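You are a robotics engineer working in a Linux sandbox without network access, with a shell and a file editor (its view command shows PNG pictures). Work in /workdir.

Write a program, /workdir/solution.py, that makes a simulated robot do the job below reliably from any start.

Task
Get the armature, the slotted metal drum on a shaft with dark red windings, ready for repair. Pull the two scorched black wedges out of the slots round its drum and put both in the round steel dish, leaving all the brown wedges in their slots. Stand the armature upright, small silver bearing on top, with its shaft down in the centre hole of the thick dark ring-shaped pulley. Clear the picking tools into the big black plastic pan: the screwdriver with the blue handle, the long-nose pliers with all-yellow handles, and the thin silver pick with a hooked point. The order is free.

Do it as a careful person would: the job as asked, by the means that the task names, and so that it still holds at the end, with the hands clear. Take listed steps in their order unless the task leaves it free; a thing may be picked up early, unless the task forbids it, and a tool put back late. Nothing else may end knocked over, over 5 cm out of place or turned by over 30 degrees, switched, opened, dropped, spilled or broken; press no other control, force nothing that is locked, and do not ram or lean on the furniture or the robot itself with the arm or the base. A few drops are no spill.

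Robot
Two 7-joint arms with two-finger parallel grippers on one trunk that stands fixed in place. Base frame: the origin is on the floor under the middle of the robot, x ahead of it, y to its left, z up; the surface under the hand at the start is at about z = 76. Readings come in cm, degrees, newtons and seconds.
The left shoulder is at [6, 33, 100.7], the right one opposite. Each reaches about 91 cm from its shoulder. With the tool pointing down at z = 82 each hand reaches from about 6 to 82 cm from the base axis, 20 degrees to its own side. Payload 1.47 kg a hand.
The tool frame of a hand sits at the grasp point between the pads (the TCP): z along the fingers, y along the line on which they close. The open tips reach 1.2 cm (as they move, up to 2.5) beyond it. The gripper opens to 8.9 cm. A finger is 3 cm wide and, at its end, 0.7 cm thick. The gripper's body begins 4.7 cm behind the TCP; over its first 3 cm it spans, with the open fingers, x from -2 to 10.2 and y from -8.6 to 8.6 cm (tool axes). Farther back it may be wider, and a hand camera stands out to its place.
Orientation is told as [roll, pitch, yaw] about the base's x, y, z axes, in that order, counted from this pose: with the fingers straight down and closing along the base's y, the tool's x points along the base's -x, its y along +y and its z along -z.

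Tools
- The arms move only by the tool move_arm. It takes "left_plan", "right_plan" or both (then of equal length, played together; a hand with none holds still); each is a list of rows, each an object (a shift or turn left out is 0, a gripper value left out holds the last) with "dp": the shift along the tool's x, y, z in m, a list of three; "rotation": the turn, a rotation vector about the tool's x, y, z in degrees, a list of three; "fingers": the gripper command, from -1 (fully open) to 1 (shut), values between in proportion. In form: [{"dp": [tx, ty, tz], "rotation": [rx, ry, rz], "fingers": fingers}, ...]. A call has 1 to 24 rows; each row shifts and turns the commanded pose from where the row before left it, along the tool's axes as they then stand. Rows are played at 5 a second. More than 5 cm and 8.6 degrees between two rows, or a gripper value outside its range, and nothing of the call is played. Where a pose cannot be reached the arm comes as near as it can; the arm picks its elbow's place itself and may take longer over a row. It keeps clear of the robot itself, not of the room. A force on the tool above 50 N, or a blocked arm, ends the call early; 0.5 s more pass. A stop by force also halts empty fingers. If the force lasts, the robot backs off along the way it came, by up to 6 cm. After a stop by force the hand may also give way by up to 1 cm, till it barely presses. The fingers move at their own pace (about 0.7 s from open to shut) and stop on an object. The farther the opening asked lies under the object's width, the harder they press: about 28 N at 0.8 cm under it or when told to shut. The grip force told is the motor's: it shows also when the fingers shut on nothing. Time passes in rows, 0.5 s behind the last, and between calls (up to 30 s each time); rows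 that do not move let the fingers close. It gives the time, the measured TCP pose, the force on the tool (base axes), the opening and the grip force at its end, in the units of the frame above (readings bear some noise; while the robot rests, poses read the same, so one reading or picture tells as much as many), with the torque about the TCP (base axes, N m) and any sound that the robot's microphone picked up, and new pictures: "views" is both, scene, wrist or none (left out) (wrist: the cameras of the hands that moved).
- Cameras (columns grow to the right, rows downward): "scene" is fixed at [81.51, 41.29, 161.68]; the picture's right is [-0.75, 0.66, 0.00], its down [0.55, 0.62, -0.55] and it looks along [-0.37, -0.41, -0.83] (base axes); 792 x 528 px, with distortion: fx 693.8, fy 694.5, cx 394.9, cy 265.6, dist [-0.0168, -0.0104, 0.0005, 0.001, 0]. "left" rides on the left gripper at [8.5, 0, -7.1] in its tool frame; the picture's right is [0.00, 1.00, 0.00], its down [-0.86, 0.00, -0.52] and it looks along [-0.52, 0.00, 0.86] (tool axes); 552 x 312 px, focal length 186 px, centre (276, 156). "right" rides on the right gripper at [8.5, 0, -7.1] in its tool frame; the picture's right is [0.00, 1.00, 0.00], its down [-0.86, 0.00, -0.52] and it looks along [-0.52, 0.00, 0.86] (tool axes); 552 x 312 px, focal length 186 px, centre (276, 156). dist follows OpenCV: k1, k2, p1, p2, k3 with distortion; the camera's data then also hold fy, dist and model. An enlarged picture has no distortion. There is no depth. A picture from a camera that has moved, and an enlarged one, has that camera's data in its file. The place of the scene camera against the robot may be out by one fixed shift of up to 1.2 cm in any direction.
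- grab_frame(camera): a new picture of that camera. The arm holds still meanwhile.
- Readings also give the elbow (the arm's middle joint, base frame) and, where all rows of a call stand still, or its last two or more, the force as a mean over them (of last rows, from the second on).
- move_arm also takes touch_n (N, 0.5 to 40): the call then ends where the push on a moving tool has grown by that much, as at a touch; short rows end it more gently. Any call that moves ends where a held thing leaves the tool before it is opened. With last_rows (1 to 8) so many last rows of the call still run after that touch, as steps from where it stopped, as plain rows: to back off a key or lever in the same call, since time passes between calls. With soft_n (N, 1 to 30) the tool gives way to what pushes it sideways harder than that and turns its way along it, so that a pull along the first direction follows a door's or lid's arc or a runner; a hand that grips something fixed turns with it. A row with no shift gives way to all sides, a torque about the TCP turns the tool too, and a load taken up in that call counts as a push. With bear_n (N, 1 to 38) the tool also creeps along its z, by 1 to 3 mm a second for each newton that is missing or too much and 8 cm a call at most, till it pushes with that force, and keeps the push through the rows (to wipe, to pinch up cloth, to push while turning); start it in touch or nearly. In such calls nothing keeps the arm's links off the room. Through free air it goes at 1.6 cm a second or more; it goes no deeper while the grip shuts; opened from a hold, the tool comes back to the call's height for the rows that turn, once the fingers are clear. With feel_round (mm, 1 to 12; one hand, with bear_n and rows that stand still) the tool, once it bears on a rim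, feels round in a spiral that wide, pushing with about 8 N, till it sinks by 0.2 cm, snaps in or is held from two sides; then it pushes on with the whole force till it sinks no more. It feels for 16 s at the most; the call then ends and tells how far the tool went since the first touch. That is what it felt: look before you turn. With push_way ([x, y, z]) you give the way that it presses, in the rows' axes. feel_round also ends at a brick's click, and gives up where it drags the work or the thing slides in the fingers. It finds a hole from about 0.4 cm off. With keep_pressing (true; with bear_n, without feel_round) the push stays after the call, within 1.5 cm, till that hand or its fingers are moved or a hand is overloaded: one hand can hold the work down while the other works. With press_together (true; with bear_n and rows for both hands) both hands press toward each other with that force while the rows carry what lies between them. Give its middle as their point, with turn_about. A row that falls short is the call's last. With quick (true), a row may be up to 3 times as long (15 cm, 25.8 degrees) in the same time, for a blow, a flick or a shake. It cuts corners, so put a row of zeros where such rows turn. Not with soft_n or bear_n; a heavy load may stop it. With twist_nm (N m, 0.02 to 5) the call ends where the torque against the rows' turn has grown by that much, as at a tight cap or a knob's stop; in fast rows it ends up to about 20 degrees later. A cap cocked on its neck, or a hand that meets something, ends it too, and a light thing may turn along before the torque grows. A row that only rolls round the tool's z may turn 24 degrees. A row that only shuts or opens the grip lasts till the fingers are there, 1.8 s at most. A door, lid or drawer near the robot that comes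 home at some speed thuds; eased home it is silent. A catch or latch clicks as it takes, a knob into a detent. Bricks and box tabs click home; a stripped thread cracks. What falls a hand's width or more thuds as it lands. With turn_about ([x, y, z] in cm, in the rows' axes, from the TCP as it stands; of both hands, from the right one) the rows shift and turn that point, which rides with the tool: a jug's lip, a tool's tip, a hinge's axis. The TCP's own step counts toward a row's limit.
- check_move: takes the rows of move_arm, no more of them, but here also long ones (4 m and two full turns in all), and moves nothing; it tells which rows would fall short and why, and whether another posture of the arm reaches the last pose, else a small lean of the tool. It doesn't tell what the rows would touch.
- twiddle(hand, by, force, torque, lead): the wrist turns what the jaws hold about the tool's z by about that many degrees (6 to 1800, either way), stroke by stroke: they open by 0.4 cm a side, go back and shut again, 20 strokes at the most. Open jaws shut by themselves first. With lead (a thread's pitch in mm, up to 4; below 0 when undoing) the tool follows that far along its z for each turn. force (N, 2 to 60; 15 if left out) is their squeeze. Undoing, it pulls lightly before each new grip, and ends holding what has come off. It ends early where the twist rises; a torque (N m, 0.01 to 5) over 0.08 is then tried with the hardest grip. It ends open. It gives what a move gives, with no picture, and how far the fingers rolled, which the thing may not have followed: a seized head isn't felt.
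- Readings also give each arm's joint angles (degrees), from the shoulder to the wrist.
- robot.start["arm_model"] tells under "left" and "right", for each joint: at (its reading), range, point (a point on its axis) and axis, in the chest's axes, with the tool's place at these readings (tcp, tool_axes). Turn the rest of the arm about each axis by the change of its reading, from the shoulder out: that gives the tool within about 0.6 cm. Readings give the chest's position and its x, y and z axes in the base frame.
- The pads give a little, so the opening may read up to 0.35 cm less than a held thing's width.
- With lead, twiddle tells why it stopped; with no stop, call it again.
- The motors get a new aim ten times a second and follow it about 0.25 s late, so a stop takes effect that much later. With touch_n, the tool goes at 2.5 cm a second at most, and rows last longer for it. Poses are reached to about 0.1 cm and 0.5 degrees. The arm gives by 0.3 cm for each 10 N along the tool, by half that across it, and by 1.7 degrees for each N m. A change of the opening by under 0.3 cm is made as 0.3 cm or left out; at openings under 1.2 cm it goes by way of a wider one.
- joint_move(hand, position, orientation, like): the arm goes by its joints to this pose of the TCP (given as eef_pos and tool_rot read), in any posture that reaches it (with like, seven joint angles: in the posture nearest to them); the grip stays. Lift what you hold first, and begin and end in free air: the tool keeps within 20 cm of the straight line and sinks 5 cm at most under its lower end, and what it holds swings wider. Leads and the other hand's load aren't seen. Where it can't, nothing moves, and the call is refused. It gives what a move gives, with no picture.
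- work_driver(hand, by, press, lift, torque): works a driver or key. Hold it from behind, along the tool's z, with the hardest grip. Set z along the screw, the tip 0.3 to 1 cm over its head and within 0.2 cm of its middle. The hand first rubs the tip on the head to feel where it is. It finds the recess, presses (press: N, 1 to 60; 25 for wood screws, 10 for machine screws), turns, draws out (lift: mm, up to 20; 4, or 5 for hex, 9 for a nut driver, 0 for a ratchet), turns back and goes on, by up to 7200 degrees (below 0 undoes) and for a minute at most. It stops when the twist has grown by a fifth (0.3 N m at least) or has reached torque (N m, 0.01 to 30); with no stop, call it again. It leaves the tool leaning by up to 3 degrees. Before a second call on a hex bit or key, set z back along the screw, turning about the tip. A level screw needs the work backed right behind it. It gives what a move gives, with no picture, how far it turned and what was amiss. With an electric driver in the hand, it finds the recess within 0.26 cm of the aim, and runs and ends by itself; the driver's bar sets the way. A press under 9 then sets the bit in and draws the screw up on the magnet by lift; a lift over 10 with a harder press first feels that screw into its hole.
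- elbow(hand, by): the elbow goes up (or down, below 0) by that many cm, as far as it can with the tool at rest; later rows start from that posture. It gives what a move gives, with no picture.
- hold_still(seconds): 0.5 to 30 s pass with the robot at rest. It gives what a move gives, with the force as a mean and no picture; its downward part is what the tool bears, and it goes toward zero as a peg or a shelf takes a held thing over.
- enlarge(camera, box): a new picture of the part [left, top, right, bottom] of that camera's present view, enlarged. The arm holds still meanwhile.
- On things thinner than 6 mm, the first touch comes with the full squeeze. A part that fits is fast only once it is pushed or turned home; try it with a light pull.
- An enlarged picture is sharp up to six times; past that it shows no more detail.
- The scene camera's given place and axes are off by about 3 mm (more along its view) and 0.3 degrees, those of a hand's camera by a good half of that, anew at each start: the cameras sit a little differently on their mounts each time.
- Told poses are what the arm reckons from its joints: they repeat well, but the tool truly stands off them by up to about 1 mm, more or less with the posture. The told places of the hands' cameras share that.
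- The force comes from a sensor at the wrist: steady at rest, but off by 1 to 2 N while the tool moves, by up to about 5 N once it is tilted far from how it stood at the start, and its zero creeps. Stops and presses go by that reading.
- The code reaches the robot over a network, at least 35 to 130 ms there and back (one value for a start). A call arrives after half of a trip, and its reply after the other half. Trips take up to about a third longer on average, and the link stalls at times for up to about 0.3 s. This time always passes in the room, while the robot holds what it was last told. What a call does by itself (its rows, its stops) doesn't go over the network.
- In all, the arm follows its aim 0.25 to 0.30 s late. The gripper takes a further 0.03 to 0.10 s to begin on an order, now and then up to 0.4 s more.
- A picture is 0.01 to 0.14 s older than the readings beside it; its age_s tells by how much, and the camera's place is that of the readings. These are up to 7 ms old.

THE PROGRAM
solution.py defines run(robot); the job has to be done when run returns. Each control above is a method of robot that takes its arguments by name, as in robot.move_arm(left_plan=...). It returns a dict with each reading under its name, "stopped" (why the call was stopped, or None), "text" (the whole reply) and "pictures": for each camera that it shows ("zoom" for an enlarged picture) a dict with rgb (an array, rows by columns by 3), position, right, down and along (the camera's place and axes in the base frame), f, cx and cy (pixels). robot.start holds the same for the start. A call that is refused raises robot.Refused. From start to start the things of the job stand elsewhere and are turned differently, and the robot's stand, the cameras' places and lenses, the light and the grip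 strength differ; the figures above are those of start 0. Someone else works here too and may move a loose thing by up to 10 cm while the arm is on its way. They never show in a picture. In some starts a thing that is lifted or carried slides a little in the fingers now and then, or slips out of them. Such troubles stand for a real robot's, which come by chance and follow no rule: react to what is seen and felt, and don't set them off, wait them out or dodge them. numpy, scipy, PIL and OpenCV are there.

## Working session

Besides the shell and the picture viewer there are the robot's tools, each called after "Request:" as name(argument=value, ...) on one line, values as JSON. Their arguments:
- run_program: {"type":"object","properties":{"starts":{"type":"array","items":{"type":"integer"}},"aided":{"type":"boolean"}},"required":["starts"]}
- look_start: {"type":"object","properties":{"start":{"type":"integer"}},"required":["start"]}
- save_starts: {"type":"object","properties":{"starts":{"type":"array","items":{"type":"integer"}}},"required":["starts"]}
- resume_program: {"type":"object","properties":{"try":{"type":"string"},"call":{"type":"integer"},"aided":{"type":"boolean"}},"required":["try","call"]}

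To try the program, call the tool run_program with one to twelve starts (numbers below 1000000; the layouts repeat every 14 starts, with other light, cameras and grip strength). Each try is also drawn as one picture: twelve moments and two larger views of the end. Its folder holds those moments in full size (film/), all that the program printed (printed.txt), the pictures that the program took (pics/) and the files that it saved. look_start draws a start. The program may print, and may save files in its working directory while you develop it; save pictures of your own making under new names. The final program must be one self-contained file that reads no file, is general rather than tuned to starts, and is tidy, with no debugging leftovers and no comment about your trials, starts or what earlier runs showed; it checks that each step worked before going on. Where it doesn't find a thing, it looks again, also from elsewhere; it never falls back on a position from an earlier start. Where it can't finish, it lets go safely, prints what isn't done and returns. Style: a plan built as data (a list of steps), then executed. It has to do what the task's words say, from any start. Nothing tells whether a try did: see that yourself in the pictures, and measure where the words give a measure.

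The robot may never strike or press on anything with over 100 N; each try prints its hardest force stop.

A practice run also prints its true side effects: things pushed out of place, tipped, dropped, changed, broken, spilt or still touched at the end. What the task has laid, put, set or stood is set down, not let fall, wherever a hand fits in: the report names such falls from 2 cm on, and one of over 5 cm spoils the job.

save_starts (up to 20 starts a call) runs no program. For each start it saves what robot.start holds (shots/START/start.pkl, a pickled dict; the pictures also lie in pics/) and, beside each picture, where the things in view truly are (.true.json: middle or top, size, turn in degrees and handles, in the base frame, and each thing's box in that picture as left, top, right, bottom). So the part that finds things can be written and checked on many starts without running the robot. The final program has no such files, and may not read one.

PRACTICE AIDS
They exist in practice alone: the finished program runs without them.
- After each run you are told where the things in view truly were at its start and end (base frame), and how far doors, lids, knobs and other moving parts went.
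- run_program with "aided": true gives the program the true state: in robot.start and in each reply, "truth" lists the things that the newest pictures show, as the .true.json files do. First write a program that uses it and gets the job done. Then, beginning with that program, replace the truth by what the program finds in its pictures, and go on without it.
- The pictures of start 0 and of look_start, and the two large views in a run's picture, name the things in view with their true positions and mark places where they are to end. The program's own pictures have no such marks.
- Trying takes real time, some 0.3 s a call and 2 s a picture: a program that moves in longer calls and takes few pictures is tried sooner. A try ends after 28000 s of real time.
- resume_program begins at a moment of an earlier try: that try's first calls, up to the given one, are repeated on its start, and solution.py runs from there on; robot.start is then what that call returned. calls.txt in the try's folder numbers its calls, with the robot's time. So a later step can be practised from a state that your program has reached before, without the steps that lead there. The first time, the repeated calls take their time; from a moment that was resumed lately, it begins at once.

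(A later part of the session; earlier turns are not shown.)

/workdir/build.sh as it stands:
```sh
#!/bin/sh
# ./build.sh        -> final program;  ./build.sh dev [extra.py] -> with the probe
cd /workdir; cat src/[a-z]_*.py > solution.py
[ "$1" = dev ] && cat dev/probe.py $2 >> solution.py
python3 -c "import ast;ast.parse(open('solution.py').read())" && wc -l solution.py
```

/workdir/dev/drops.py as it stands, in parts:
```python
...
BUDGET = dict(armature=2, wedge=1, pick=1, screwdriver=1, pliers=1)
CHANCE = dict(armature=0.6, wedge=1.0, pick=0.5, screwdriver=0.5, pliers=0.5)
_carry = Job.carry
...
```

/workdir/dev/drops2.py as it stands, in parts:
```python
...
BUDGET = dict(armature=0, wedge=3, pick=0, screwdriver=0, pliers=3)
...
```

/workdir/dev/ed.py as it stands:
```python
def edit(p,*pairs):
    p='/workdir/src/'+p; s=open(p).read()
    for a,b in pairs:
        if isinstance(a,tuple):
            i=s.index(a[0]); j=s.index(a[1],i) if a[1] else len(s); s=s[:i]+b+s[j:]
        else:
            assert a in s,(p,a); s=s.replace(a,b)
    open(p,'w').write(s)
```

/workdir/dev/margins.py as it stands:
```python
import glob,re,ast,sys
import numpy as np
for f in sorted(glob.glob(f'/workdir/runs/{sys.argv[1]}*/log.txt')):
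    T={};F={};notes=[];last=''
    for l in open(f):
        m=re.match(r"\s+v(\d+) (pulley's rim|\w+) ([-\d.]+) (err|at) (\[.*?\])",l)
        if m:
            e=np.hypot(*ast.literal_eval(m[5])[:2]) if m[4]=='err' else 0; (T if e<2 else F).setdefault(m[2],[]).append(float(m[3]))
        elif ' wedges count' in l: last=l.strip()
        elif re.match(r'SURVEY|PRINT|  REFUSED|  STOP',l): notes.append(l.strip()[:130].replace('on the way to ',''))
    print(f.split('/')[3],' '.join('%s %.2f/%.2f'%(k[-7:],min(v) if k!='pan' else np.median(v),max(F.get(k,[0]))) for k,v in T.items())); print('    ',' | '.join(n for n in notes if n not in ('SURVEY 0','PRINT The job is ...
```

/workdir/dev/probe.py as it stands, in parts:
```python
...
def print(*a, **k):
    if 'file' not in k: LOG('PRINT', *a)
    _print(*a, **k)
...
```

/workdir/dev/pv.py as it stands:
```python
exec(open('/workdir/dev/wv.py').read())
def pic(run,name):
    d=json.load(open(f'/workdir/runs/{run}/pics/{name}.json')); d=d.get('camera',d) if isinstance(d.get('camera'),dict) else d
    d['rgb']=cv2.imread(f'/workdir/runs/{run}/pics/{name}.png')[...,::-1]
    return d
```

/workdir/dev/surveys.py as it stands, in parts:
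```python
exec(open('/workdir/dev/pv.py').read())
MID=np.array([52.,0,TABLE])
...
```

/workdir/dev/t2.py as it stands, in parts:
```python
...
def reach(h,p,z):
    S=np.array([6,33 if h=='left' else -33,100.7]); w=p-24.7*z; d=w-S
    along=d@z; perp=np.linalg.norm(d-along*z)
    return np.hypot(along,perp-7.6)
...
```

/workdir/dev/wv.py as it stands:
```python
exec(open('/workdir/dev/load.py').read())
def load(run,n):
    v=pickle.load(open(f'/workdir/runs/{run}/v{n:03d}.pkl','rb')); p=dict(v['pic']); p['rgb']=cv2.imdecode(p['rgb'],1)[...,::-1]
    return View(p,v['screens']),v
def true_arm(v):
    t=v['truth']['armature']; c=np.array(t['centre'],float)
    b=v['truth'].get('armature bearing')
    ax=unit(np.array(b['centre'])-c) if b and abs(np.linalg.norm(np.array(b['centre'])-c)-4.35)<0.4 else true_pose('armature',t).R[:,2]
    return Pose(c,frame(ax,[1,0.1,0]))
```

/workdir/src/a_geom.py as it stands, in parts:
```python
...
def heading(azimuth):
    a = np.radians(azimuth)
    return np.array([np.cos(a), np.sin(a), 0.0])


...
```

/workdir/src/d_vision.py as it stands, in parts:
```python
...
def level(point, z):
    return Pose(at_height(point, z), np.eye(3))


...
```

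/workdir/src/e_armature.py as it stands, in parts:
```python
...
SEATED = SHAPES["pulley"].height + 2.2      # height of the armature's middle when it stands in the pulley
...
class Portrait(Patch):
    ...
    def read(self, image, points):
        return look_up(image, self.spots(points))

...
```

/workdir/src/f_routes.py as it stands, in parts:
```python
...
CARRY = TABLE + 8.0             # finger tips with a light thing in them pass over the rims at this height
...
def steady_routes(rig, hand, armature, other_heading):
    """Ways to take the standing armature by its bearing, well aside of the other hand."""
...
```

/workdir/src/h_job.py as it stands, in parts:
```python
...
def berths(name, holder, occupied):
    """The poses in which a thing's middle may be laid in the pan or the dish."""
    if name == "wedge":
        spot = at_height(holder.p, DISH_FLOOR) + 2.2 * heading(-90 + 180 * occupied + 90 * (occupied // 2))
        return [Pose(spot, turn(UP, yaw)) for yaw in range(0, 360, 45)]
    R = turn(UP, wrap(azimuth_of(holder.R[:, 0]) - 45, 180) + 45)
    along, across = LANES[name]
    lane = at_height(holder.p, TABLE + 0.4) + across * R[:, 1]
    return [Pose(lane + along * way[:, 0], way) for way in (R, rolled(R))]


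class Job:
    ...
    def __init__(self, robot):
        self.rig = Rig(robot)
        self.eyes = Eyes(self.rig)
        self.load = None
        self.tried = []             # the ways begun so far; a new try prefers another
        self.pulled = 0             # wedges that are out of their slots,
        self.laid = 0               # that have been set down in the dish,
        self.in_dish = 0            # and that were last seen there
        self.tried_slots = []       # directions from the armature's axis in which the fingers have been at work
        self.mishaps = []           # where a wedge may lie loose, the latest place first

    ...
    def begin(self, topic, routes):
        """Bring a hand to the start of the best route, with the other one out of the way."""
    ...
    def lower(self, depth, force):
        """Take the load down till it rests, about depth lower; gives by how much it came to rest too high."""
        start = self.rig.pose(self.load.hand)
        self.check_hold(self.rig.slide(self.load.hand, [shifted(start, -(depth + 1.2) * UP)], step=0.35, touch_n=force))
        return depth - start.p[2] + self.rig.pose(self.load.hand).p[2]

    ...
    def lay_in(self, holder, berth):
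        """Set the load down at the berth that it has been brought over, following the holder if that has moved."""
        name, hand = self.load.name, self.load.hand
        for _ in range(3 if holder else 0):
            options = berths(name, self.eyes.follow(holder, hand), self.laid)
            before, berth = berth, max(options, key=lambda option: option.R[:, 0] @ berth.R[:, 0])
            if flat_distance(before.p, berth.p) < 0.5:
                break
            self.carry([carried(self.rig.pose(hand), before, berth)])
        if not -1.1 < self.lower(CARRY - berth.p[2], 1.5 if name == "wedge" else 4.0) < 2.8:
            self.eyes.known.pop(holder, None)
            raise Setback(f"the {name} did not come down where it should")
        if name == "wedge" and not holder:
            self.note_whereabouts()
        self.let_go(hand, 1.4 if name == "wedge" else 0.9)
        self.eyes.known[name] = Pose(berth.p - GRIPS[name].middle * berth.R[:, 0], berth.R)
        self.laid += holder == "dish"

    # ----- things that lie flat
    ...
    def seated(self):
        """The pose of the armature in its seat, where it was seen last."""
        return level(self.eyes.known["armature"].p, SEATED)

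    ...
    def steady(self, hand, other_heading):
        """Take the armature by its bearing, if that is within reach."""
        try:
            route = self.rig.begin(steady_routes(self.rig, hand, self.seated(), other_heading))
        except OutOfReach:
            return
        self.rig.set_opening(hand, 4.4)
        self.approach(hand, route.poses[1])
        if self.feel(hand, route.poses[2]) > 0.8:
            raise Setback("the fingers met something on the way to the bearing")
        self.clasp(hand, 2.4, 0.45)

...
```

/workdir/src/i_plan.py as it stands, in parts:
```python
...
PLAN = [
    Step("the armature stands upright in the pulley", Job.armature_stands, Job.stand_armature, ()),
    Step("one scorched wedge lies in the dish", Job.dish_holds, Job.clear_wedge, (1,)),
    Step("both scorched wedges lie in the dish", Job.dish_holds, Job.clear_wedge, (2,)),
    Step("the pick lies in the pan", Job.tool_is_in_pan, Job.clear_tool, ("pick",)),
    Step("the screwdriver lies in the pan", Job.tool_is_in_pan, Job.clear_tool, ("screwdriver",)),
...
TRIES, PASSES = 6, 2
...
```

Request:
run_program(starts=[112,114,115,116,117,118,119,120], aided=true)

```text
start 112: the program ran to its end; ended at 516 s after 263 calls; force stops 0; side effects: none; picture: runs/027_start112/film.png
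truly, at the start (base frame, cm): scorched slot wedge middle [64.1, 5.2, 83.7], turned -132.0 degrees; steel parts dish middle [32.8, -11.6, 78.1], turned 37.0 degrees; scorched slot wedge middle [61.6, 7.0, 83.3], turned -132.0 degrees; armature middle [62.7, 5.2, 80.2], turned -132.0 degrees; pulley bore top [75.2, 8.1, 76.8], turned -90.0 degrees; screwdriver middle [67.0, -15.1, 77.8], turned 17.0 degrees; drain pan middle [28.6, 16.3, 78.9], turned -176.0 degrees; long nose pliers middle [69.5, -19.1, 77.0], turned 14.0 degrees; hook pick middle [59.7, 11.9, 76.9], turned -32.0 degrees; compressor shaft middle [57.6, 25.4, 87.8], turned to -0.0 degrees (shut 0.0, open 360.0); compressor middle [58.0, 26.1, 82.0], turned -90.0 degrees; socket wrench middle [53.4, 15.0, 76.8], turned 4.0 degrees; cold chisel middle [62.9, 18.4, 77.0], turned 1.0 degrees; armature bearing middle [60.4, 2.6, 82.9], turned to -0.0 degrees (shut 0.0, open 360.0); wire scrap middle [54.5, 3.4, 76.6], turned -82.0 degrees; 8 mm spanner middle [66.1, 12.4, 76.7], turned 147.0 degrees
truly, at the end (base frame, cm): scorched slot wedge middle [33.2, -13.4, 77.8], turned -101.0 degrees; steel parts dish middle [32.8, -11.6, 78.1], turned 37.0 degrees; armature middle [75.4, 8.2, 82.3], turned 23.0 degrees; screwdriver middle [28.7, 18.6, 77.7], turned 7.0 degrees; drain pan middle [28.6, 16.5, 78.9], turned -177.0 degrees; long nose pliers middle [30.6, 13.0, 76.9], turned -1.0 degrees; hook pick middle [28.8, 21.2, 76.8], turned 3.0 degrees
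truly, parts that move: compressor shaft turns from 0 (shut) to 360 (open) degrees: -0 at the start, -0 to -0 on the way, -0 at the end; armature bearing turns from 0 (shut) to 360 (open) degrees: -0 at the start, -0.7 to 5.7 on the way, 5.6 at the end; long nose pliers handle turns from 0 (shut) to 32 (open) degrees: 0 at the start, 0 to 0 on the way, 0 at the end; puller tip slides from -50 (shut) to 20 (open) mm: -0 at the start, -0 to -0 on the way, -0 at the end; puller right jaw turns from -8 (shut) to 30 (open) degrees: -0 at the start, -0 to -0 on the way, -0 at the end; pulley bearing turns from 0 (shut) to 360 (open) degrees: -0 at the start, -0 to -0 on the way, 0 at the end; puller left jaw turns from -8 (shut) to 30 (open) degrees: -0 at the start, -0 to -0 on the way, -0 at the end; puller screw turns from 0 (shut) to 360 (open) degrees: -0 at the start, -0 to -0 on the way, -0 at the end
Setback on the way to 'one scorched wedge lies in the dish': the wedge slipped out of the fingers.
The job is done.

start 114: the program ran to its end; ended at 556 s after 270 calls; force stops 0; side effects: none; picture: runs/027_start114/film.png
truly, at the start (base frame, cm): scorched slot wedge middle [64.1, 5.1, 83.7], turned -132.0 degrees; steel parts dish middle [35.9, -14.0, 78.1], turned -19.0 degrees; scorched slot wedge middle [61.6, 7.0, 83.3], turned -132.0 degrees; armature middle [62.7, 5.2, 80.2], turned -132.0 degrees; pulley bore top [75.2, 8.1, 76.8], turned -90.0 degrees; screwdriver middle [67.0, -15.1, 77.8], turned 17.0 degrees; drain pan middle [31.1, 25.3, 78.9], turned 52.0 degrees; long nose pliers middle [69.5, -19.1, 77.0], turned 14.0 degrees; hook pick middle [59.7, 11.9, 76.9], turned -32.0 degrees; compressor shaft middle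 [57.6, 25.4, 87.8], turned to -0.0 degrees (shut 0.0, open 360.0); socket wrench middle [53.4, 15.0, 76.8], turned 4.0 degrees; compressor middle [58.0, 26.1, 82.0], turned -90.0 degrees; armature bearing middle [60.4, 2.6, 82.9], turned to -0.0 degrees (shut 0.0, open 360.0); slot wedge middle [64.2, 6.8, 82.9], turned -132.0 degrees; wire scrap middle [54.5, 3.4, 76.6], turned -82.0 degrees; cold chisel middle [62.9, 18.3, 77.0], turned 1.0 degrees
truly, at the end (base frame, cm): steel parts dish middle [35.9, -14.0, 78.1], turned -19.0 degrees; armature middle [74.9, 7.8, 82.3], turned 28.0 degrees; screwdriver middle [29.5, 26.5, 77.7], turned 62.0 degrees; drain pan middle [31.3, 25.3, 78.9], turned 52.0 degrees; long nose pliers middle [35.4, 24.6, 76.9], turned 51.0 degrees; hook pick middle [27.7, 28.2, 76.8], turned 53.0 degrees
truly, parts that move: compressor shaft turns from 0 (shut) to 360 (open) degrees: -0 at the start, -0 to -0 on the way, -0 at the end; armature bearing turns from 0 (shut) to 360 (open) degrees: -0 at the start, -0.1 to 1.5 on the way, 1.5 at the end; long nose pliers handle turns from 0 (shut) to 32 (open) degrees: 0 at the start, 0 to 0 on the way, -0 at the end; puller tip slides from -50 (shut) to 20 (open) mm: -0 at the start, -0 to -0 on the way, -0 at the end; puller right jaw turns from -8 (shut) to 30 (open) degrees: -0 at the start, -0 to -0 on the way, -0 at the end; pulley bearing turns from 0 (shut) to 360 (open) degrees: -0 at the start, -0 to -0 on the way, -0 at the end; puller left jaw turns from -8 (shut) to 30 (open) degrees: -0 at the start, -0 to -0 on the way, -0 at the end; puller screw turns from 0 (shut) to 360 (open) degrees: -0 at the start, -0 to -0 on the way, -0 at the end
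Setback on the way to 'one scorched wedge lies in the dish': the wedge slipped out of the fingers.
The job is done.

start 115: the program ran to its end; ended at 571 s after 276 calls; force stops 0; side effects: none; picture: runs/027_start115/film.png
truly, at the start (base frame, cm): scorched slot wedge middle [64.1, -4.8, 83.7], turned -132.0 degrees; steel parts dish middle [34.4, -23.5, 78.1], turned -46.0 degrees; scorched slot wedge middle [61.6, -3.0, 83.3], turned -132.0 degrees; armature middle [62.7, -4.8, 80.2], turned -132.0 degrees; pulley bore top [75.2, -1.9, 76.8], turned -90.0 degrees; screwdriver middle [67.0, -25.1, 77.8], turned 17.0 degrees; drain pan middle [33.3, 24.6, 78.9], turned -89.0 degrees; long nose pliers middle [69.5, -29.1, 77.0], turned 14.0 degrees; hook pick middle [59.7, 1.9, 76.9], turned -32.0 degrees; compressor shaft middle [57.6, 15.4, 87.8], turned to -0.0 degrees (shut 0.0, open 360.0); compressor middle [58.0, 16.1, 82.0], turned -90.0 degrees; socket wrench middle [53.4, 5.0, 76.8], turned 4.0 degrees; armature bearing middle [60.4, -7.4, 82.9], turned to -0.0 degrees (shut 0.0, open 360.0); wire scrap middle [54.5, -6.6, 76.6], turned -82.0 degrees; cold chisel middle [62.9, 8.4, 77.0], turned 1.0 degrees; extension bar middle [61.4, -10.6, 77.0], turned -164.0 degrees
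truly, at the end (base frame, cm): steel parts dish middle [34.4, -23.5, 78.1], turned -46.0 degrees; armature middle [74.9, -2.2, 82.3], turned 29.0 degrees; screwdriver middle [30.9, 24.6, 77.7], turned 98.0 degrees; drain pan middle [33.0, 24.5, 78.9], turned -90.0 degrees; long nose pliers middle [36.8, 26.8, 76.9], turned 89.0 degrees; hook pick middle [28.9, 24.7, 76.8], turned -89.0 degrees
truly, parts that move: compressor shaft turns from 0 (shut) to 360 (open) degrees: -0 at the start, -0 to -0 on the way, -0 at the end; armature bearing turns from 0 (shut) to 360 (open) degrees: -0 at the start, -4.5 to 3.3 on the way, -0.5 at the end; long nose pliers handle turns from 0 (shut) to 32 (open) degrees: 0 at the start, 0 to 0 on the way, -0 at the end; puller tip slides from -50 (shut) to 20 (open) mm: -0 at the start, -0 to -0 on the way, -0 at the end; puller right jaw turns from -8 (shut) to 30 (open) degrees: -0 at the start, -0 to -0 on the way, -0 at the end; pulley bearing turns from 0 (shut) to 360 (open) degrees: -0 at the start, -0 to -0 on the way, 0 at the end; puller left jaw turns from -8 (shut) to 30 (open) degrees: -0 at the start, -0 to -0 on the way, -0 at the end; puller screw turns from 0 (shut) to 360 (open) degrees: -0 at the start, -0 to -0 on the way, -0 at the end
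The job is done.

start 116: the program ran to its end; ended at 556 s after 270 calls; force stops 0; side effects: none; picture: runs/027_start116/film.png
truly, at the start (base frame, cm): scorched slot wedge middle [64.1, 5.2, 83.7], turned -132.0 degrees; steel parts dish middle [39.5, -8.4, 78.1], turned 104.0 degrees; scorched slot wedge middle [61.6, 7.0, 83.3], turned -132.0 degrees; armature middle [62.7, 5.2, 80.2], turned -132.0 degrees; pulley bore top [75.2, 8.1, 76.8], turned -90.0 degrees; screwdriver middle [67.0, -15.1, 77.8], turned 17.0 degrees; drain pan middle [28.7, 25.3, 78.9], turned -93.0 degrees; long nose pliers middle [69.5, -19.1, 77.0], turned 14.0 degrees; hook pick middle [59.7, 11.9, 76.9], turned -32.0 degrees; compressor shaft middle [57.6, 25.4, 87.8], turned to -0.0 degrees (shut 0.0, open 360.0); compressor middle [58.0, 26.1, 82.0], turned -90.0 degrees; socket wrench middle [53.4, 15.0, 76.8], turned 4.0 degrees; armature bearing middle [60.4, 2.6, 82.9], turned to -0.0 degrees (shut 0.0, open 360.0); slot wedge middle [64.2, 6.8, 82.9], turned -132.0 degrees; cold chisel middle [62.9, 18.4, 77.0], turned 1.0 degrees; wire scrap middle [54.5, 3.4, 76.6], turned -82.0 degrees
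truly, at the end (base frame, cm): scorched slot wedge middle [39.9, -11.1, 77.6], turned 99.0 degrees; steel parts dish middle [39.5, -8.4, 78.1], turned 104.0 degrees; scorched slot wedge middle [40.0, -10.6, 77.5], turned 143.0 degrees; armature middle [75.0, 8.1, 82.3], turned 28.0 degrees; screwdriver middle [27.2, 25.6, 77.7], turned 96.0 degrees; drain pan middle [28.9, 25.4, 78.9], turned -94.0 degrees; long nose pliers middle [32.8, 27.0, 76.9], turned 86.0 degrees; hook pick middle [25.0, 25.2, 76.8], turned -93.0 degrees
truly, parts that move: compressor shaft turns from 0 (shut) to 360 (open) degrees: -0 at the start, -0 to -0 on the way, -0 at the end; armature bearing turns from 0 (shut) to 360 (open) degrees: -0 at the start, -0.2 to 0.9 on the way, 0.9 at the end; long nose pliers handle turns from 0 (shut) to 32 (open) degrees: 0 at the start, 0 to 0 on the way, 0 at the end; puller tip slides from -50 (shut) to 20 (open) mm: -0 at the start, -0 to -0 on the way, -0 at the end; puller right jaw turns from -8 (shut) to 30 (open) degrees: -0 at the start, -0 to -0 on the way, -0 at the end; pulley bearing turns from 0 (shut) to 360 (open) degrees: -0 at the start, -0 to -0 on the way, -0 at the end; puller screw turns from 0 (shut) to 360 (open) degrees: -0 at the start, -0 to -0 on the way, -0 at the end
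Setback on the way to 'one scorched wedge lies in the dish': the wedge did not come down where it should.
The job is done.

start 117: the program ran to its end; ended at 527 s after 263 calls; force stops 0; side effects: none; picture: runs/027_start117/film.png
truly, at the start (base frame, cm): scorched slot wedge middle [69.1, 5.1, 83.7], turned -132.0 degrees; steel parts dish middle [45.3, -31.9, 78.1], turned -3.0 degrees; scorched slot wedge middle [66.6, 7.0, 83.3], turned -132.0 degrees; armature middle [67.7, 5.2, 80.2], turned -132.0 degrees; pulley bore top [80.2, 8.1, 76.8], turned -90.0 degrees; screwdriver middle [72.0, -15.1, 77.8], turned 17.0 degrees; drain pan middle [34.1, -4.2, 78.9], turned -75.0 degrees; long nose pliers middle [74.5, -19.1, 77.0], turned 14.0 degrees; hook pick middle [64.7, 11.9, 76.9], turned -32.0 degrees; compressor shaft middle [62.6, 25.4, 87.8], turned to -0.0 degrees (shut 0.0, open 360.0); socket wrench middle [58.4, 15.0, 76.8], turned 4.0 degrees; armature bearing middle [65.4, 2.6, 82.9], turned to -0.0 degrees (shut 0.0, open 360.0); wire scrap middle [59.5, 3.4, 76.6], turned -82.0 degrees; compressor middle [63.0, 26.1, 82.0], turned -90.0 degrees; slot wedge middle [68.3, 7.5, 82.8], turned -132.0 degrees; cold chisel middle [67.9, 18.3, 77.0], turned 1.0 degrees
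truly, at the end (base frame, cm): scorched slot wedge middle [45.6, -29.4, 77.6], turned 115.0 degrees; steel parts dish middle [45.3, -31.9, 78.1], turned -3.0 degrees; scorched slot wedge middle [46.2, -33.9, 77.6], turned -72.0 degrees; armature middle [80.2, 8.1, 82.3], turned 28.0 degrees; screwdriver middle [32.2, -5.3, 77.7], turned -86.0 degrees; drain pan middle [33.8, -4.3, 78.9], turned -75.0 degrees; long nose pliers middle [36.5, -5.8, 76.9], turned -75.0 degrees; hook pick middle [30.0, -5.7, 76.8], turned -74.0 degrees
truly, parts that move: compressor shaft turns from 0 (shut) to 360 (open) degrees: -0 at the start, -0 to -0 on the way, -0 at the end; armature bearing turns from 0 (shut) to 360 (open) degrees: -0 at the start, -0.1 to 1.9 on the way, 1.6 at the end; long nose pliers handle turns from 0 (shut) to 32 (open) degrees: 0 at the start, 0 to 0 on the way, 0 at the end; puller tip slides from -50 (shut) to 20 (open) mm: -0 at the start, -0 to -0 on the way, -0 at the end; puller right jaw turns from -8 (shut) to 30 (open) degrees: -0 at the start, -0 to -0 on the way, -0 at the end; pulley bearing turns from 0 (shut) to 360 (open) degrees: -0 at the start, -0 to -0 on the way, -0 at the end; puller left jaw turns from -8 (shut) to 30 (open) degrees: -0 at the start, -0 to -0 on the way, -0 at the end; puller screw turns from 0 (shut) to 360 (open) degrees: -0 at the start, -0 to -0 on the way, -0 at the end
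The job is done.

start 118: the program ran to its end; ended at 544 s after 269 calls; force stops 0; side effects: none; picture: runs/027_start118/film.png
truly, at the start (base frame, cm): scorched slot wedge middle [64.1, 5.2, 83.7], turned -132.0 degrees; steel parts dish middle [36.8, -12.0, 78.1], turned 7.0 degrees; scorched slot wedge middle [61.6, 7.0, 83.3], turned -132.0 degrees; armature middle [62.7, 5.2, 80.2], turned -132.0 degrees; pulley bore top [75.2, 8.1, 76.8], turned -90.0 degrees; screwdriver middle [67.0, -15.1, 77.8], turned 17.0 degrees; drain pan middle [33.5, 12.3, 78.9], turned -80.0 degrees; long nose pliers middle [69.5, -19.1, 77.0], turned 14.0 degrees; hook pick middle [59.7, 11.9, 76.9], turned -32.0 degrees; compressor shaft middle [57.6, 25.4, 87.8], turned to -0.0 degrees (shut 0.0, open 360.0); socket wrench middle [53.4, 15.0, 76.8], turned 4.0 degrees; compressor middle [58.0, 26.1, 82.0], turned -90.0 degrees; armature bearing middle [60.4, 2.6, 82.9], turned to -0.0 degrees (shut 0.0, open 360.0); extension bar middle [61.4, -0.6, 77.0], turned -164.0 degrees; deep socket middle [64.2, -4.4, 77.3], turned -129.0 degrees; slot wedge middle [65.4, 5.2, 82.4], turned -132.0 degrees
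truly, at the end (base frame, cm): steel parts dish middle [36.8, -12.0, 78.1], turned 7.0 degrees; armature middle [74.8, 7.7, 82.3], turned 26.0 degrees; screwdriver middle [30.9, 11.8, 77.7], turned 106.0 degrees; drain pan middle [33.0, 12.2, 78.9], turned -80.0 degrees; long nose pliers middle [36.0, 14.7, 76.9], turned 98.0 degrees; hook pick middle [28.9, 12.0, 76.8], turned -79.0 degrees
truly, parts that move: compressor shaft turns from 0 (shut) to 360 (open) degrees: -0 at the start, -0 to -0 on the way, -0 at the end; armature bearing turns from 0 (shut) to 360 (open) degrees: -0 at the start, -0.8 to 1.5 on the way, 1.4 at the end; long nose pliers handle turns from 0 (shut) to 32 (open) degrees: 0 at the start, 0 to 0 on the way, 0 at the end; puller tip slides from -50 (shut) to 20 (open) mm: -0 at the start, -0 to -0 on the way, -0 at the end; puller right jaw turns from -8 (shut) to 30 (open) degrees: -0 at the start, -0 to -0 on the way, -0 at the end; pulley bearing turns from 0 (shut) to 360 (open) degrees: -0 at the start, -0 to -0 on the way, -0 at the end; puller left jaw turns from -8 (shut) to 30 (open) degrees: -0 at the start, -0 to -0 on the way, -0 at the end; puller screw turns from 0 (shut) to 360 (open) degrees: -0 at the start, -0 to -0 on the way, -0 at the end
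The job is done.

start 119: the program ran to its end; ended at 569 s after 270 calls; force stops 0; side effects: none; picture: runs/027_start119/film.png
truly, at the start (base frame, cm): scorched slot wedge middle [64.1, 0.1, 83.7], turned -132.0 degrees; steel parts dish middle [38.5, -24.5, 78.1], turned -83.0 degrees; scorched slot wedge middle [61.6, 2.0, 83.3], turned -132.0 degrees; armature middle [62.7, 0.2, 80.2], turned -132.0 degrees; pulley bore top [75.2, 3.1, 76.8], turned -90.0 degrees; screwdriver middle [67.0, -20.1, 77.8], turned 17.0 degrees; drain pan middle [30.8, 20.9, 78.9], turned -163.0 degrees; long nose pliers middle [69.5, -24.1, 77.0], turned 14.0 degrees; hook pick middle [59.7, 6.9, 76.9], turned -32.0 degrees; compressor shaft middle [57.6, 20.4, 87.8], turned to -0.0 degrees (shut 0.0, open 360.0); compressor middle [58.0, 21.1, 82.0], turned -90.0 degrees; socket wrench middle [53.4, 10.0, 76.8], turned 4.0 degrees; cold chisel middle [62.9, 13.3, 77.0], turned 1.0 degrees; armature bearing middle [60.4, -2.4, 82.9], turned to -0.0 degrees (shut 0.0, open 360.0); slot wedge middle [65.4, 0.2, 82.4], turned -132.0 degrees; screw middle [67.9, 17.0, 76.8], turned -60.0 degrees
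truly, at the end (base frame, cm): steel parts dish middle [38.5, -24.5, 78.1], turned -83.0 degrees; scorched slot wedge middle [38.5, -26.7, 77.6], turned -59.0 degrees; armature middle [73.9, 2.9, 82.3], turned 27.0 degrees; pulley bore top [75.2, 3.1, 76.8], turned -90.0 degrees; screwdriver middle [30.7, 23.1, 77.7], turned 23.0 degrees; drain pan middle [30.8, 21.0, 78.9], turned -164.0 degrees; long nose pliers middle [33.9, 18.1, 76.9], turned 15.0 degrees; hook pick middle [28.9, 25.4, 76.8], turned 16.0 degrees
truly, parts that move: compressor shaft turns from 0 (shut) to 360 (open) degrees: -0 at the start, -0 to -0 on the way, -0 at the end; armature bearing turns from 0 (shut) to 360 (open) degrees: -0 at the start, -0.5 to -0 on the way, -0.5 at the end; long nose pliers handle turns from 0 (shut) to 32 (open) degrees: 0 at the start, 0 to 0 on the way, 0 at the end; puller tip slides from -50 (shut) to 20 (open) mm: -0 at the start, -0 to -0 on the way, -0 at the end; puller right jaw turns from -8 (shut) to 30 (open) degrees: -0 at the start, -0 to -0 on the way, -0 at the end; pulley bearing turns from 0 (shut) to 360 (open) degrees: -0 at the start, -1.2 to -0 on the way, -1.2 at the end; puller screw turns from 0 (shut) to 360 (open) degrees: -0 at the start, -0 to -0 on the way, -0 at the end
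The job is done.

start 120: the program ran to its end; ended at 526 s after 267 calls; force stops 0; side effects: none; picture: runs/027_start120/film.png
truly, at the start (base frame, cm): scorched slot wedge middle [64.1, 5.1, 83.7], turned -132.0 degrees; steel parts dish middle [33.1, -14.8, 78.1], turned 59.0 degrees; scorched slot wedge middle [61.6, 7.0, 83.3], turned -132.0 degrees; armature middle [62.7, 5.2, 80.2], turned -132.0 degrees; pulley bore top [75.2, 8.1, 76.8], turned -90.0 degrees; screwdriver middle [67.0, -15.1, 77.8], turned 17.0 degrees; drain pan middle [27.7, 17.6, 78.9], turned -84.0 degrees; long nose pliers middle [69.5, -19.1, 77.0], turned 14.0 degrees; hook pick middle [59.7, 11.9, 76.9], turned -32.0 degrees; compressor shaft middle [57.6, 25.4, 87.8], turned to -0.0 degrees (shut 0.0, open 360.0); armature bearing middle [60.4, 2.6, 82.9], turned to -0.0 degrees (shut 0.0, open 360.0); socket wrench middle [53.4, 15.0, 76.8], turned 4.0 degrees; extension bar middle [61.4, -0.6, 77.0], turned -164.0 degrees; deep socket middle [64.2, -4.5, 77.3], turned -129.0 degrees; long nose pliers handle middle [68.2, -17.8, 77.0], turned to 0.0 degrees (shut 0.0, open 32.0); compressor middle [58.0, 26.1, 82.0], turned -90.0 degrees
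truly, at the end (base frame, cm): steel parts dish middle [33.1, -14.8, 78.1], turned 59.0 degrees; scorched slot wedge middle [33.4, -16.8, 77.6], turned -40.0 degrees; armature middle [75.1, 7.9, 82.3], turned 34.0 degrees; screwdriver middle [26.1, 17.3, 77.7], turned 108.0 degrees; drain pan middle [28.0, 17.7, 78.9], turned -84.0 degrees; long nose pliers middle [31.6, 19.7, 76.9], turned 93.0 degrees; hook pick middle [24.2, 17.4, 76.8], turned -85.0 degrees
truly, parts that move: compressor shaft turns from 0 (shut) to 360 (open) degrees: -0 at the start, -0 to -0 on the way, -0 at the end; armature bearing turns from 0 (shut) to 360 (open) degrees: -0 at the start, -4.9 to 0.2 on the way, -4.7 at the end; long nose pliers handle turns from 0 (shut) to 32 (open) degrees: 0 at the start, 0 to 0 on the way, 0 at the end; puller tip slides from -50 (shut) to 20 (open) mm: -0 at the start, -0 to -0 on the way, -0 at the end; puller right jaw turns from -8 (shut) to 30 (open) degrees: -0 at the start, -0 to -0 on the way, -0 at the end; pulley bearing turns from 0 (shut) to 360 (open) degrees: -0 at the start, -0 to -0 on the way, -0 at the end; puller left jaw turns from -8 (shut) to 30 (open) degrees: -0 at the start, -0 to -0 on the way, -0 at the end; puller screw turns from 0 (shut) to 360 (open) degrees: -0 at the start, -0 to -0 on the way, -0 at the end
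The job is done.
```

```bash
cd /workdir; python3 dev/margins.py 027 | cut -c1-330; for s in 112 114 116; do echo "== $s"; awk '/ROUTE pull/{c++} c==1' runs/027_start$s/log.txt | grep -vE "rim|FOUND|armature|SURVEY" | head -12 | cut -c1-150; done; echo; grep -h "lower wedge" runs/02[5-7]*/log.txt | awk '{print $5}' | tr '\n' ' '
```

```text
027_start112 rmature 0.52/0.32 ture_at 0.40/0.00 pulley 0.84/0.00 y's rim 0.75/0.00 dish 0.78/0.00 pick 0.71/0.00 pan 0.77/0.00 wdriver 0.86/0.00 pliers 0.81/0.00
     PRINT Setback 'one scorched wedge lies in the dish': the wedge slipped out of the fingers. | STOP stopped in row 1 (right hand): the held thing left the tool; the commanded pose is now the S0x2 v61 wedges count 2 true [[33.2, -13.4, 77.8], [33.2, -13.0, 77.6]]
027_start114 rmature 0.63/0.40 ture_at 0.44/0.00 pulley 0.82/0.00 y's rim 0.72/0.00 dish 0.73/0.00 pick 0.72/0.00 pan 0.83/0.50 wdriver 0.84/0.00 pliers 0.76/0.00
     STOP stopped in row 18 (right hand): the held thing left the tool; the commanded pose is now th | PRINT Setback 'one scorched wedge lies in the dish': the wedge slipped out of the fingers. S0x2 v66 wedges count 2 true [[36.0, -15.7, 77.8], [36.4, -15.8, 77.6]]
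027_start115 rmature 0.58/0.32 ture_at 0.39/0.00 pulley 0.79/0.00 y's rim 0.59/0.00 dish 0.87/0.00 pick 0.67/0.39 pan 0.92/0.67 wdriver 0.88/0.00 pliers 0.83/0.00
      S0x2 v67 wedges count 2 true [[35.0, -21.5, 77.6], [34.6, -25.6, 77.6]]
027_start116 rmature 0.57/0.33 ture_at 0.42/0.00 pulley 0.82/0.00 y's rim 0.72/0.00 dish 0.79/0.00 pick 0.68/0.20 pan 0.81/0.00 wdriver 0.83/0.00 pliers 0.82/0.00
     PRINT Setback 'one scorched wedge lies in the dish': the wedge did not come down where it should. S0x2 v65 wedges count 2 true [[39.9, -11.1, 77.6], [40.0, -10.6, 77.5]]
027_start117 rmature 0.57/0.33 ture_at 0.39/0.00 pulley 0.84/0.00 y's rim 0.48/0.00 dish 0.76/0.00 pick 0.70/0.00 pan 0.84/0.53 wdriver 0.85/0.00 pliers 0.84/0.00
      S0x2 v63 wedges count 2 true [[45.6, -29.4, 77.6], [46.2, -33.9, 77.6]]
027_start118 rmature 0.58/0.32 ture_at 0.42/0.00 pulley 0.81/0.00 y's rim 0.61/0.00 dish 0.84/0.00 pick 0.69/0.40 pan 0.93/0.00 wdriver 0.87/0.00 pliers 0.81/0.00
      S0x2 v66 wedges count 2 true [[37.2, -9.6, 77.6], [36.9, -13.7, 77.6]]
027_start119 rmature 0.56/0.31 ture_at 0.39/0.00 pulley 0.66/0.00 y's rim 0.47/0.00 dish 0.78/0.00 pick 0.67/0.37 pan 0.80/0.00 wdriver 0.86/0.00 pliers 0.83/0.00
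      S0x2 v66 wedges count 2 true [[39.1, -22.4, 77.6], [38.5, -26.7, 77.6]]
027_start120 rmature 0.59/0.32 ture_at 0.43/0.00 pulley 0.83/0.00 y's rim 0.73/0.00 dish 0.77/0.00 pick 0.73/0.00 pan 0.74/0.00 wdriver 0.75/0.00 pliers 0.82/0.00
      S0x2 v61 wedges count 2 true [[33.3, -12.7, 77.6], [33.4, -16.8, 77.6]]
== 112
ROUTE pull right (45, 0) t 150
  clasp left 2.29 N 27.8
  signs -36:0.41 -18:0.17 0:0.85 19:0.11 37:0.46 true [-53, 3]
  feel right 0.78 z 85.21
  clasp right 0.16 N 23.7
PRINT Setback on the way to 'one scorched wedge lies in the dish': the wedge slipped out of the fingers.
  STOP stopped in row 1 (right hand): the held thing left the tool; the commanded pose is now the
  v31 dish 0.83 err [-0.01, 0.01] 0
  v32 wedges count 1 true [[72.1, 7.8, 83.7], [33.1, -13.0, 77.6]]
  signs -38:0.13 -20:0.14 0:0.01 17:0.09 36:0.09 true [-53]
  signs -43:0.37 -26:0.08 -6:0.79 12:0.07 29:0.01 46:0.36 true [-6]
== 114
ROUTE pull right (45, 0) t 157
  clasp left 2.67 N 27.2
  signs -37:0.35 -20:0.13 0:0.78 17:0.08 35:0.31 true [-55, -1]
  feel right 0.62 z 85.11
  clasp right 0.17 N 23.0
  v33 dish 0.73 err [-0.09, 0.03] 0
  STOP stopped in row 18 (right hand): the held thing left the tool; the commanded pose is now th
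PRINT Setback on the way to 'one scorched wedge lies in the dish': the wedge slipped out of the fingers.
  v34 dish 0.8 err [-0.09, -0.13] 0
  v35 wedges count 1 true [[71.5, 7.1, 83.7], [36.4, -15.8, 77.6]]
  signs -32:0.10 -14:0.18 4:0.05 21:0.11 39:0.15 true [-50]
  signs -37:0.28 -20:0.08 -2:0.72 18:0.10 35:0.01 true [-1]
== 116
ROUTE pull right (45, 0) t 147
  clasp left 2.7 N 28.1
  signs -36:0.40 -18:0.14 0:0.86 18:0.05 37:0.44 true [-54, 0]
  feel right 0.68 z 85.19
  clasp right 0.15 N 24.2
  v30 dish 0.84 err [-0.04, 0.15] 0
  lower wedge high by 5.59
PRINT Setback on the way to 'one scorched wedge lies in the dish': the wedge did not come down where it should.
  feel right 3.28 z 80.78
  v31 dish 0.79 err [-0.04, -0.17] 0
  v32 wedges count 1 true [[71.6, 7.4, 83.7], [39.8, -10.4, 77.6]]
  signs -47:1.00 -31:0.13 -14:0.19 4:0.04 22:0.10 41:0.15 true [-48]

0.86 0.96 0.79 0.92 0.73 0.69 0.84 0.92 0.89 0.8 0.91 0.65 0.72 0.79 1.05 0.69 0.84 0.75 0.6 0.93 0.95 1.02 0.77 0.61 0.86 5.59 0.74 0.98 0.84 0.72 0.69 0.67 0.84 1.02 0.71 
```

```bash
cd /workdir && cat > /tmp/p9.py <<'EOF'
exec(open('/workdir/dev/pv.py').read())
for run in ('027_start119','025_start104','026_start110','027_start114','027_start116','027_start118'):
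    last=None; out=[]
    for f in sorted(glob.glob(f'/workdir/runs/{run}/v*.pkl')):
        v=pickle.load(open(f,'rb')); T=v['truth']
        if 'armature' in v['seen'] and 'pulley bore' in T and T['armature']['centre'][2]>82:
            d=np.round(np.subtract(T['armature']['centre'],T['pulley bore']['top'])[:2],1).tolist()
            if d!=last and T['armature']['centre'][2]<82.6: out.append((f[-7:-4],[c.split(':')[0] for c in v['ctx']][2:4],d))
            last=d
    print(run,out)
EOF
python3 /tmp/p9.py; grep -h "clasp left 2\|clasp right 2\.[2-7].*xx" runs/02[5-7]*/log.txt | awk '{print $3}' | tr '\n' ' '; cat dev/drops2.py
```

```text
027_start119 [('018', ['visit', 'find'], [-0.5, 0.1]), ('029', ['pull_wedge', 'clear_wedge'], [-0.8, -0.3]), ('040', ['pull_wedge', 'clear_wedge'], [-1.3, -0.2])]
025_start104 [('017', ['visit', 'find'], [-0.3, 0.0]), ('043', ['pull_wedge', 'clear_wedge'], [-0.8, -0.1])]
026_start110 [('018', ['visit', 'find'], [-0.4, 0.1]), ('029', ['pull_wedge', 'clear_wedge'], [-0.3, 0.2]), ('040', ['pull_wedge', 'clear_wedge'], [-0.7, 0.2])]
027_start114 [('020', ['visit', 'find'], [-0.1, -0.1]), ('031', ['pull_wedge', 'clear_wedge'], [-0.3, -0.3])]
027_start116 [('017', ['visit', 'find'], [-0.2, 0.0]), ('028', ['pull_wedge', 'clear_wedge'], [-0.2, -0.1]), ('031', ['visit', 'find'], [-0.2, 0.0])]
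027_start118 [('018', ['visit', 'find'], [0.0, -0.1]), ('029', ['pull_wedge', 'clear_wedge'], [-0.2, -0.4]), ('040', ['pull_wedge', 'clear_wedge'], [-0.4, -0.4])]
2.64 2.23 2.28 2.28 2.26 2.5 2.29 2.29 2.59 2.59 2.28 2.64 2.6 2.59 2.67 2.25 2.28 2.28 2.29 2.27 2.27 2.29 2.29 2.67 2.28 2.29 2.29 2.7 2.24 2.28 2.64 2.28 2.65 2.59 2.23 2.24 2.28 
# ===== DEV: let things fall on purpose, to exercise the recovery
BUDGET = dict(armature=0, wedge=3, pick=0, screwdriver=0, pliers=3)
CHANCE = dict(wedge=1.0, pliers=1.0)
_carry = Job.carry
def carry(self, poses, step=2.5):
    if not hasattr(self, 'rng'): self.rng = np.random.default_rng(int(abs(self.rig.robot.start['pictures']['scene']['position'][0]) * 1000) + SEED)
    name, hand = self.load.name, self.load.hand
    pieces = subdivide(self.rig.pose(hand), poses, step, 8.0)
    if BUDGET[name] > 0 and len(pieces) > 6 and self.rng.random() < CHANCE[name]:
        BUDGET[name] -= 1; k = self.rng.integers(len(pieces) // 3, len(pieces) - 2)
        if not self.rig.slide(hand, pieces[:k], step=step + .1, swing=8.1):
            LOG('DROP', name, k, 'of', len(pieces), 'at', self.rig.pose(hand).p)
            self.rig.set_opening(hand, min(FULL_OPENING, self.rig.opening(hand) + 1.3)); self.rig.rest(hand)
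        self.check_hold('left the tool')
    _carry(self, poses, step)
Job.carry = carry
SEED = 0
TRIES = 9; PASSES = 1
```

```bash
cd /workdir && grep -n "laid" src/*.py && python3 - <<'EOF'
import sys; sys.path.insert(0,'/workdir/dev')
from ed import edit
edit('h_job.py',
 ('''        self.pulled = 0             # wedges that are out of their slots,
        self.laid = 0               # that have been set down in the dish,
        self.in_dish = 0            # and that were last seen there
''','''        self.pulled = 0             # wedges that are out of their slots,
        self.in_dish = 0            # and that were last seen in the dish
'''),
 ('''        self.laid += holder == "dish"
''',''),
 ('self.laid)','self.in_dish)'),
 ('2.2 * heading(-90 + 180 * occupied + 90 * (occupied // 2))','2.2 * heading(-90 + 180 * occupied)'),
 ('''        if not -1.1 < self.lower(CARRY - berth.p[2], 1.5 if name == "wedge" else 4.0) < 2.8:
''','''        too_high = self.lower(CARRY - berth.p[2], 1.5 if name == "wedge" else 4.0)
        if too_high > 1.8 and name == "wedge":      # so light a touch may be the wavering of the force sensor
            too_high = self.lower(too_high, 2.5)
        if not -1.1 < too_high < 2.8:
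'''),
 ('''        """Take the armature by its bearing, if that is within reach."""
        try:
            route = self.rig.begin(steady_routes(self.rig, hand, self.seated(), other_heading))
''','''        """Take the armature by its bearing, if that is within reach, nudging it toward the middle of the pulley."""
        seat = level(0.4 * self.seated().p + 0.6 * self.eyes.known["pulley"].p, SEATED)
        try:
            route = self.rig.begin(steady_routes(self.rig, hand, seat, other_heading))
'''))
s=open('/workdir/dev/drops2.py').read().replace('wedge=3','wedge=2').replace('pliers=3','pliers=0').replace('TRIES = 9; PASSES = 1','PLAN[:] = PLAN[:3] + PLAN[6:]').replace('len(pieces) // 3','3')
s=s.replace("if BUDGET[name] > 0 and","if BUDGET[name] > 0 and _sys._getframe(1).f_code.co_name == 'pull_wedge' and")
open('/workdir/dev/drops3.py','w').write(s)
EOF
./build.sh dev dev/drops3.py
```

```text
src/a_geom.py:3:The armature is stood in the pulley, its two scorched wedges are pulled and laid in the dish, and the pick, the
src/a_geom.py:4:screwdriver and the pliers are laid in the pan. PLAN, at the end, lists the steps. Each has a check made with the
src/d_vision.py:88:    """What some views show, laid on a square of a plane. Each spot is taken from the views that face it best."""
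src/f_routes.py:193:        laid = Pose(at_height(carry[-1].p, LYING), carry[-1].R)
src/f_routes.py:194:        cost = abs(yaw) / 45 + 8 * (2 + grasp.R[2, 2] + laid.R[2, 2])
src/f_routes.py:197:        routes.append(extended(route, carry + [laid], cost, how))
src/h_job.py:12:    """The poses in which a thing's middle may be laid in the pan or the dish."""
src/h_job.py:31:        self.laid = 0               # that have been set down in the dish,
src/h_job.py:123:            options = berths(name, self.eyes.follow(holder, hand), self.laid)
src/h_job.py:135:        self.laid += holder == "dish"
src/h_job.py:156:        thing, places = eyes.known[name], berths(name, eyes.recall(holder), self.laid)
src/h_job.py:306:        berth = berths("wedge", eyes.recall("dish"), self.laid)[0]
1954 solution.py
```

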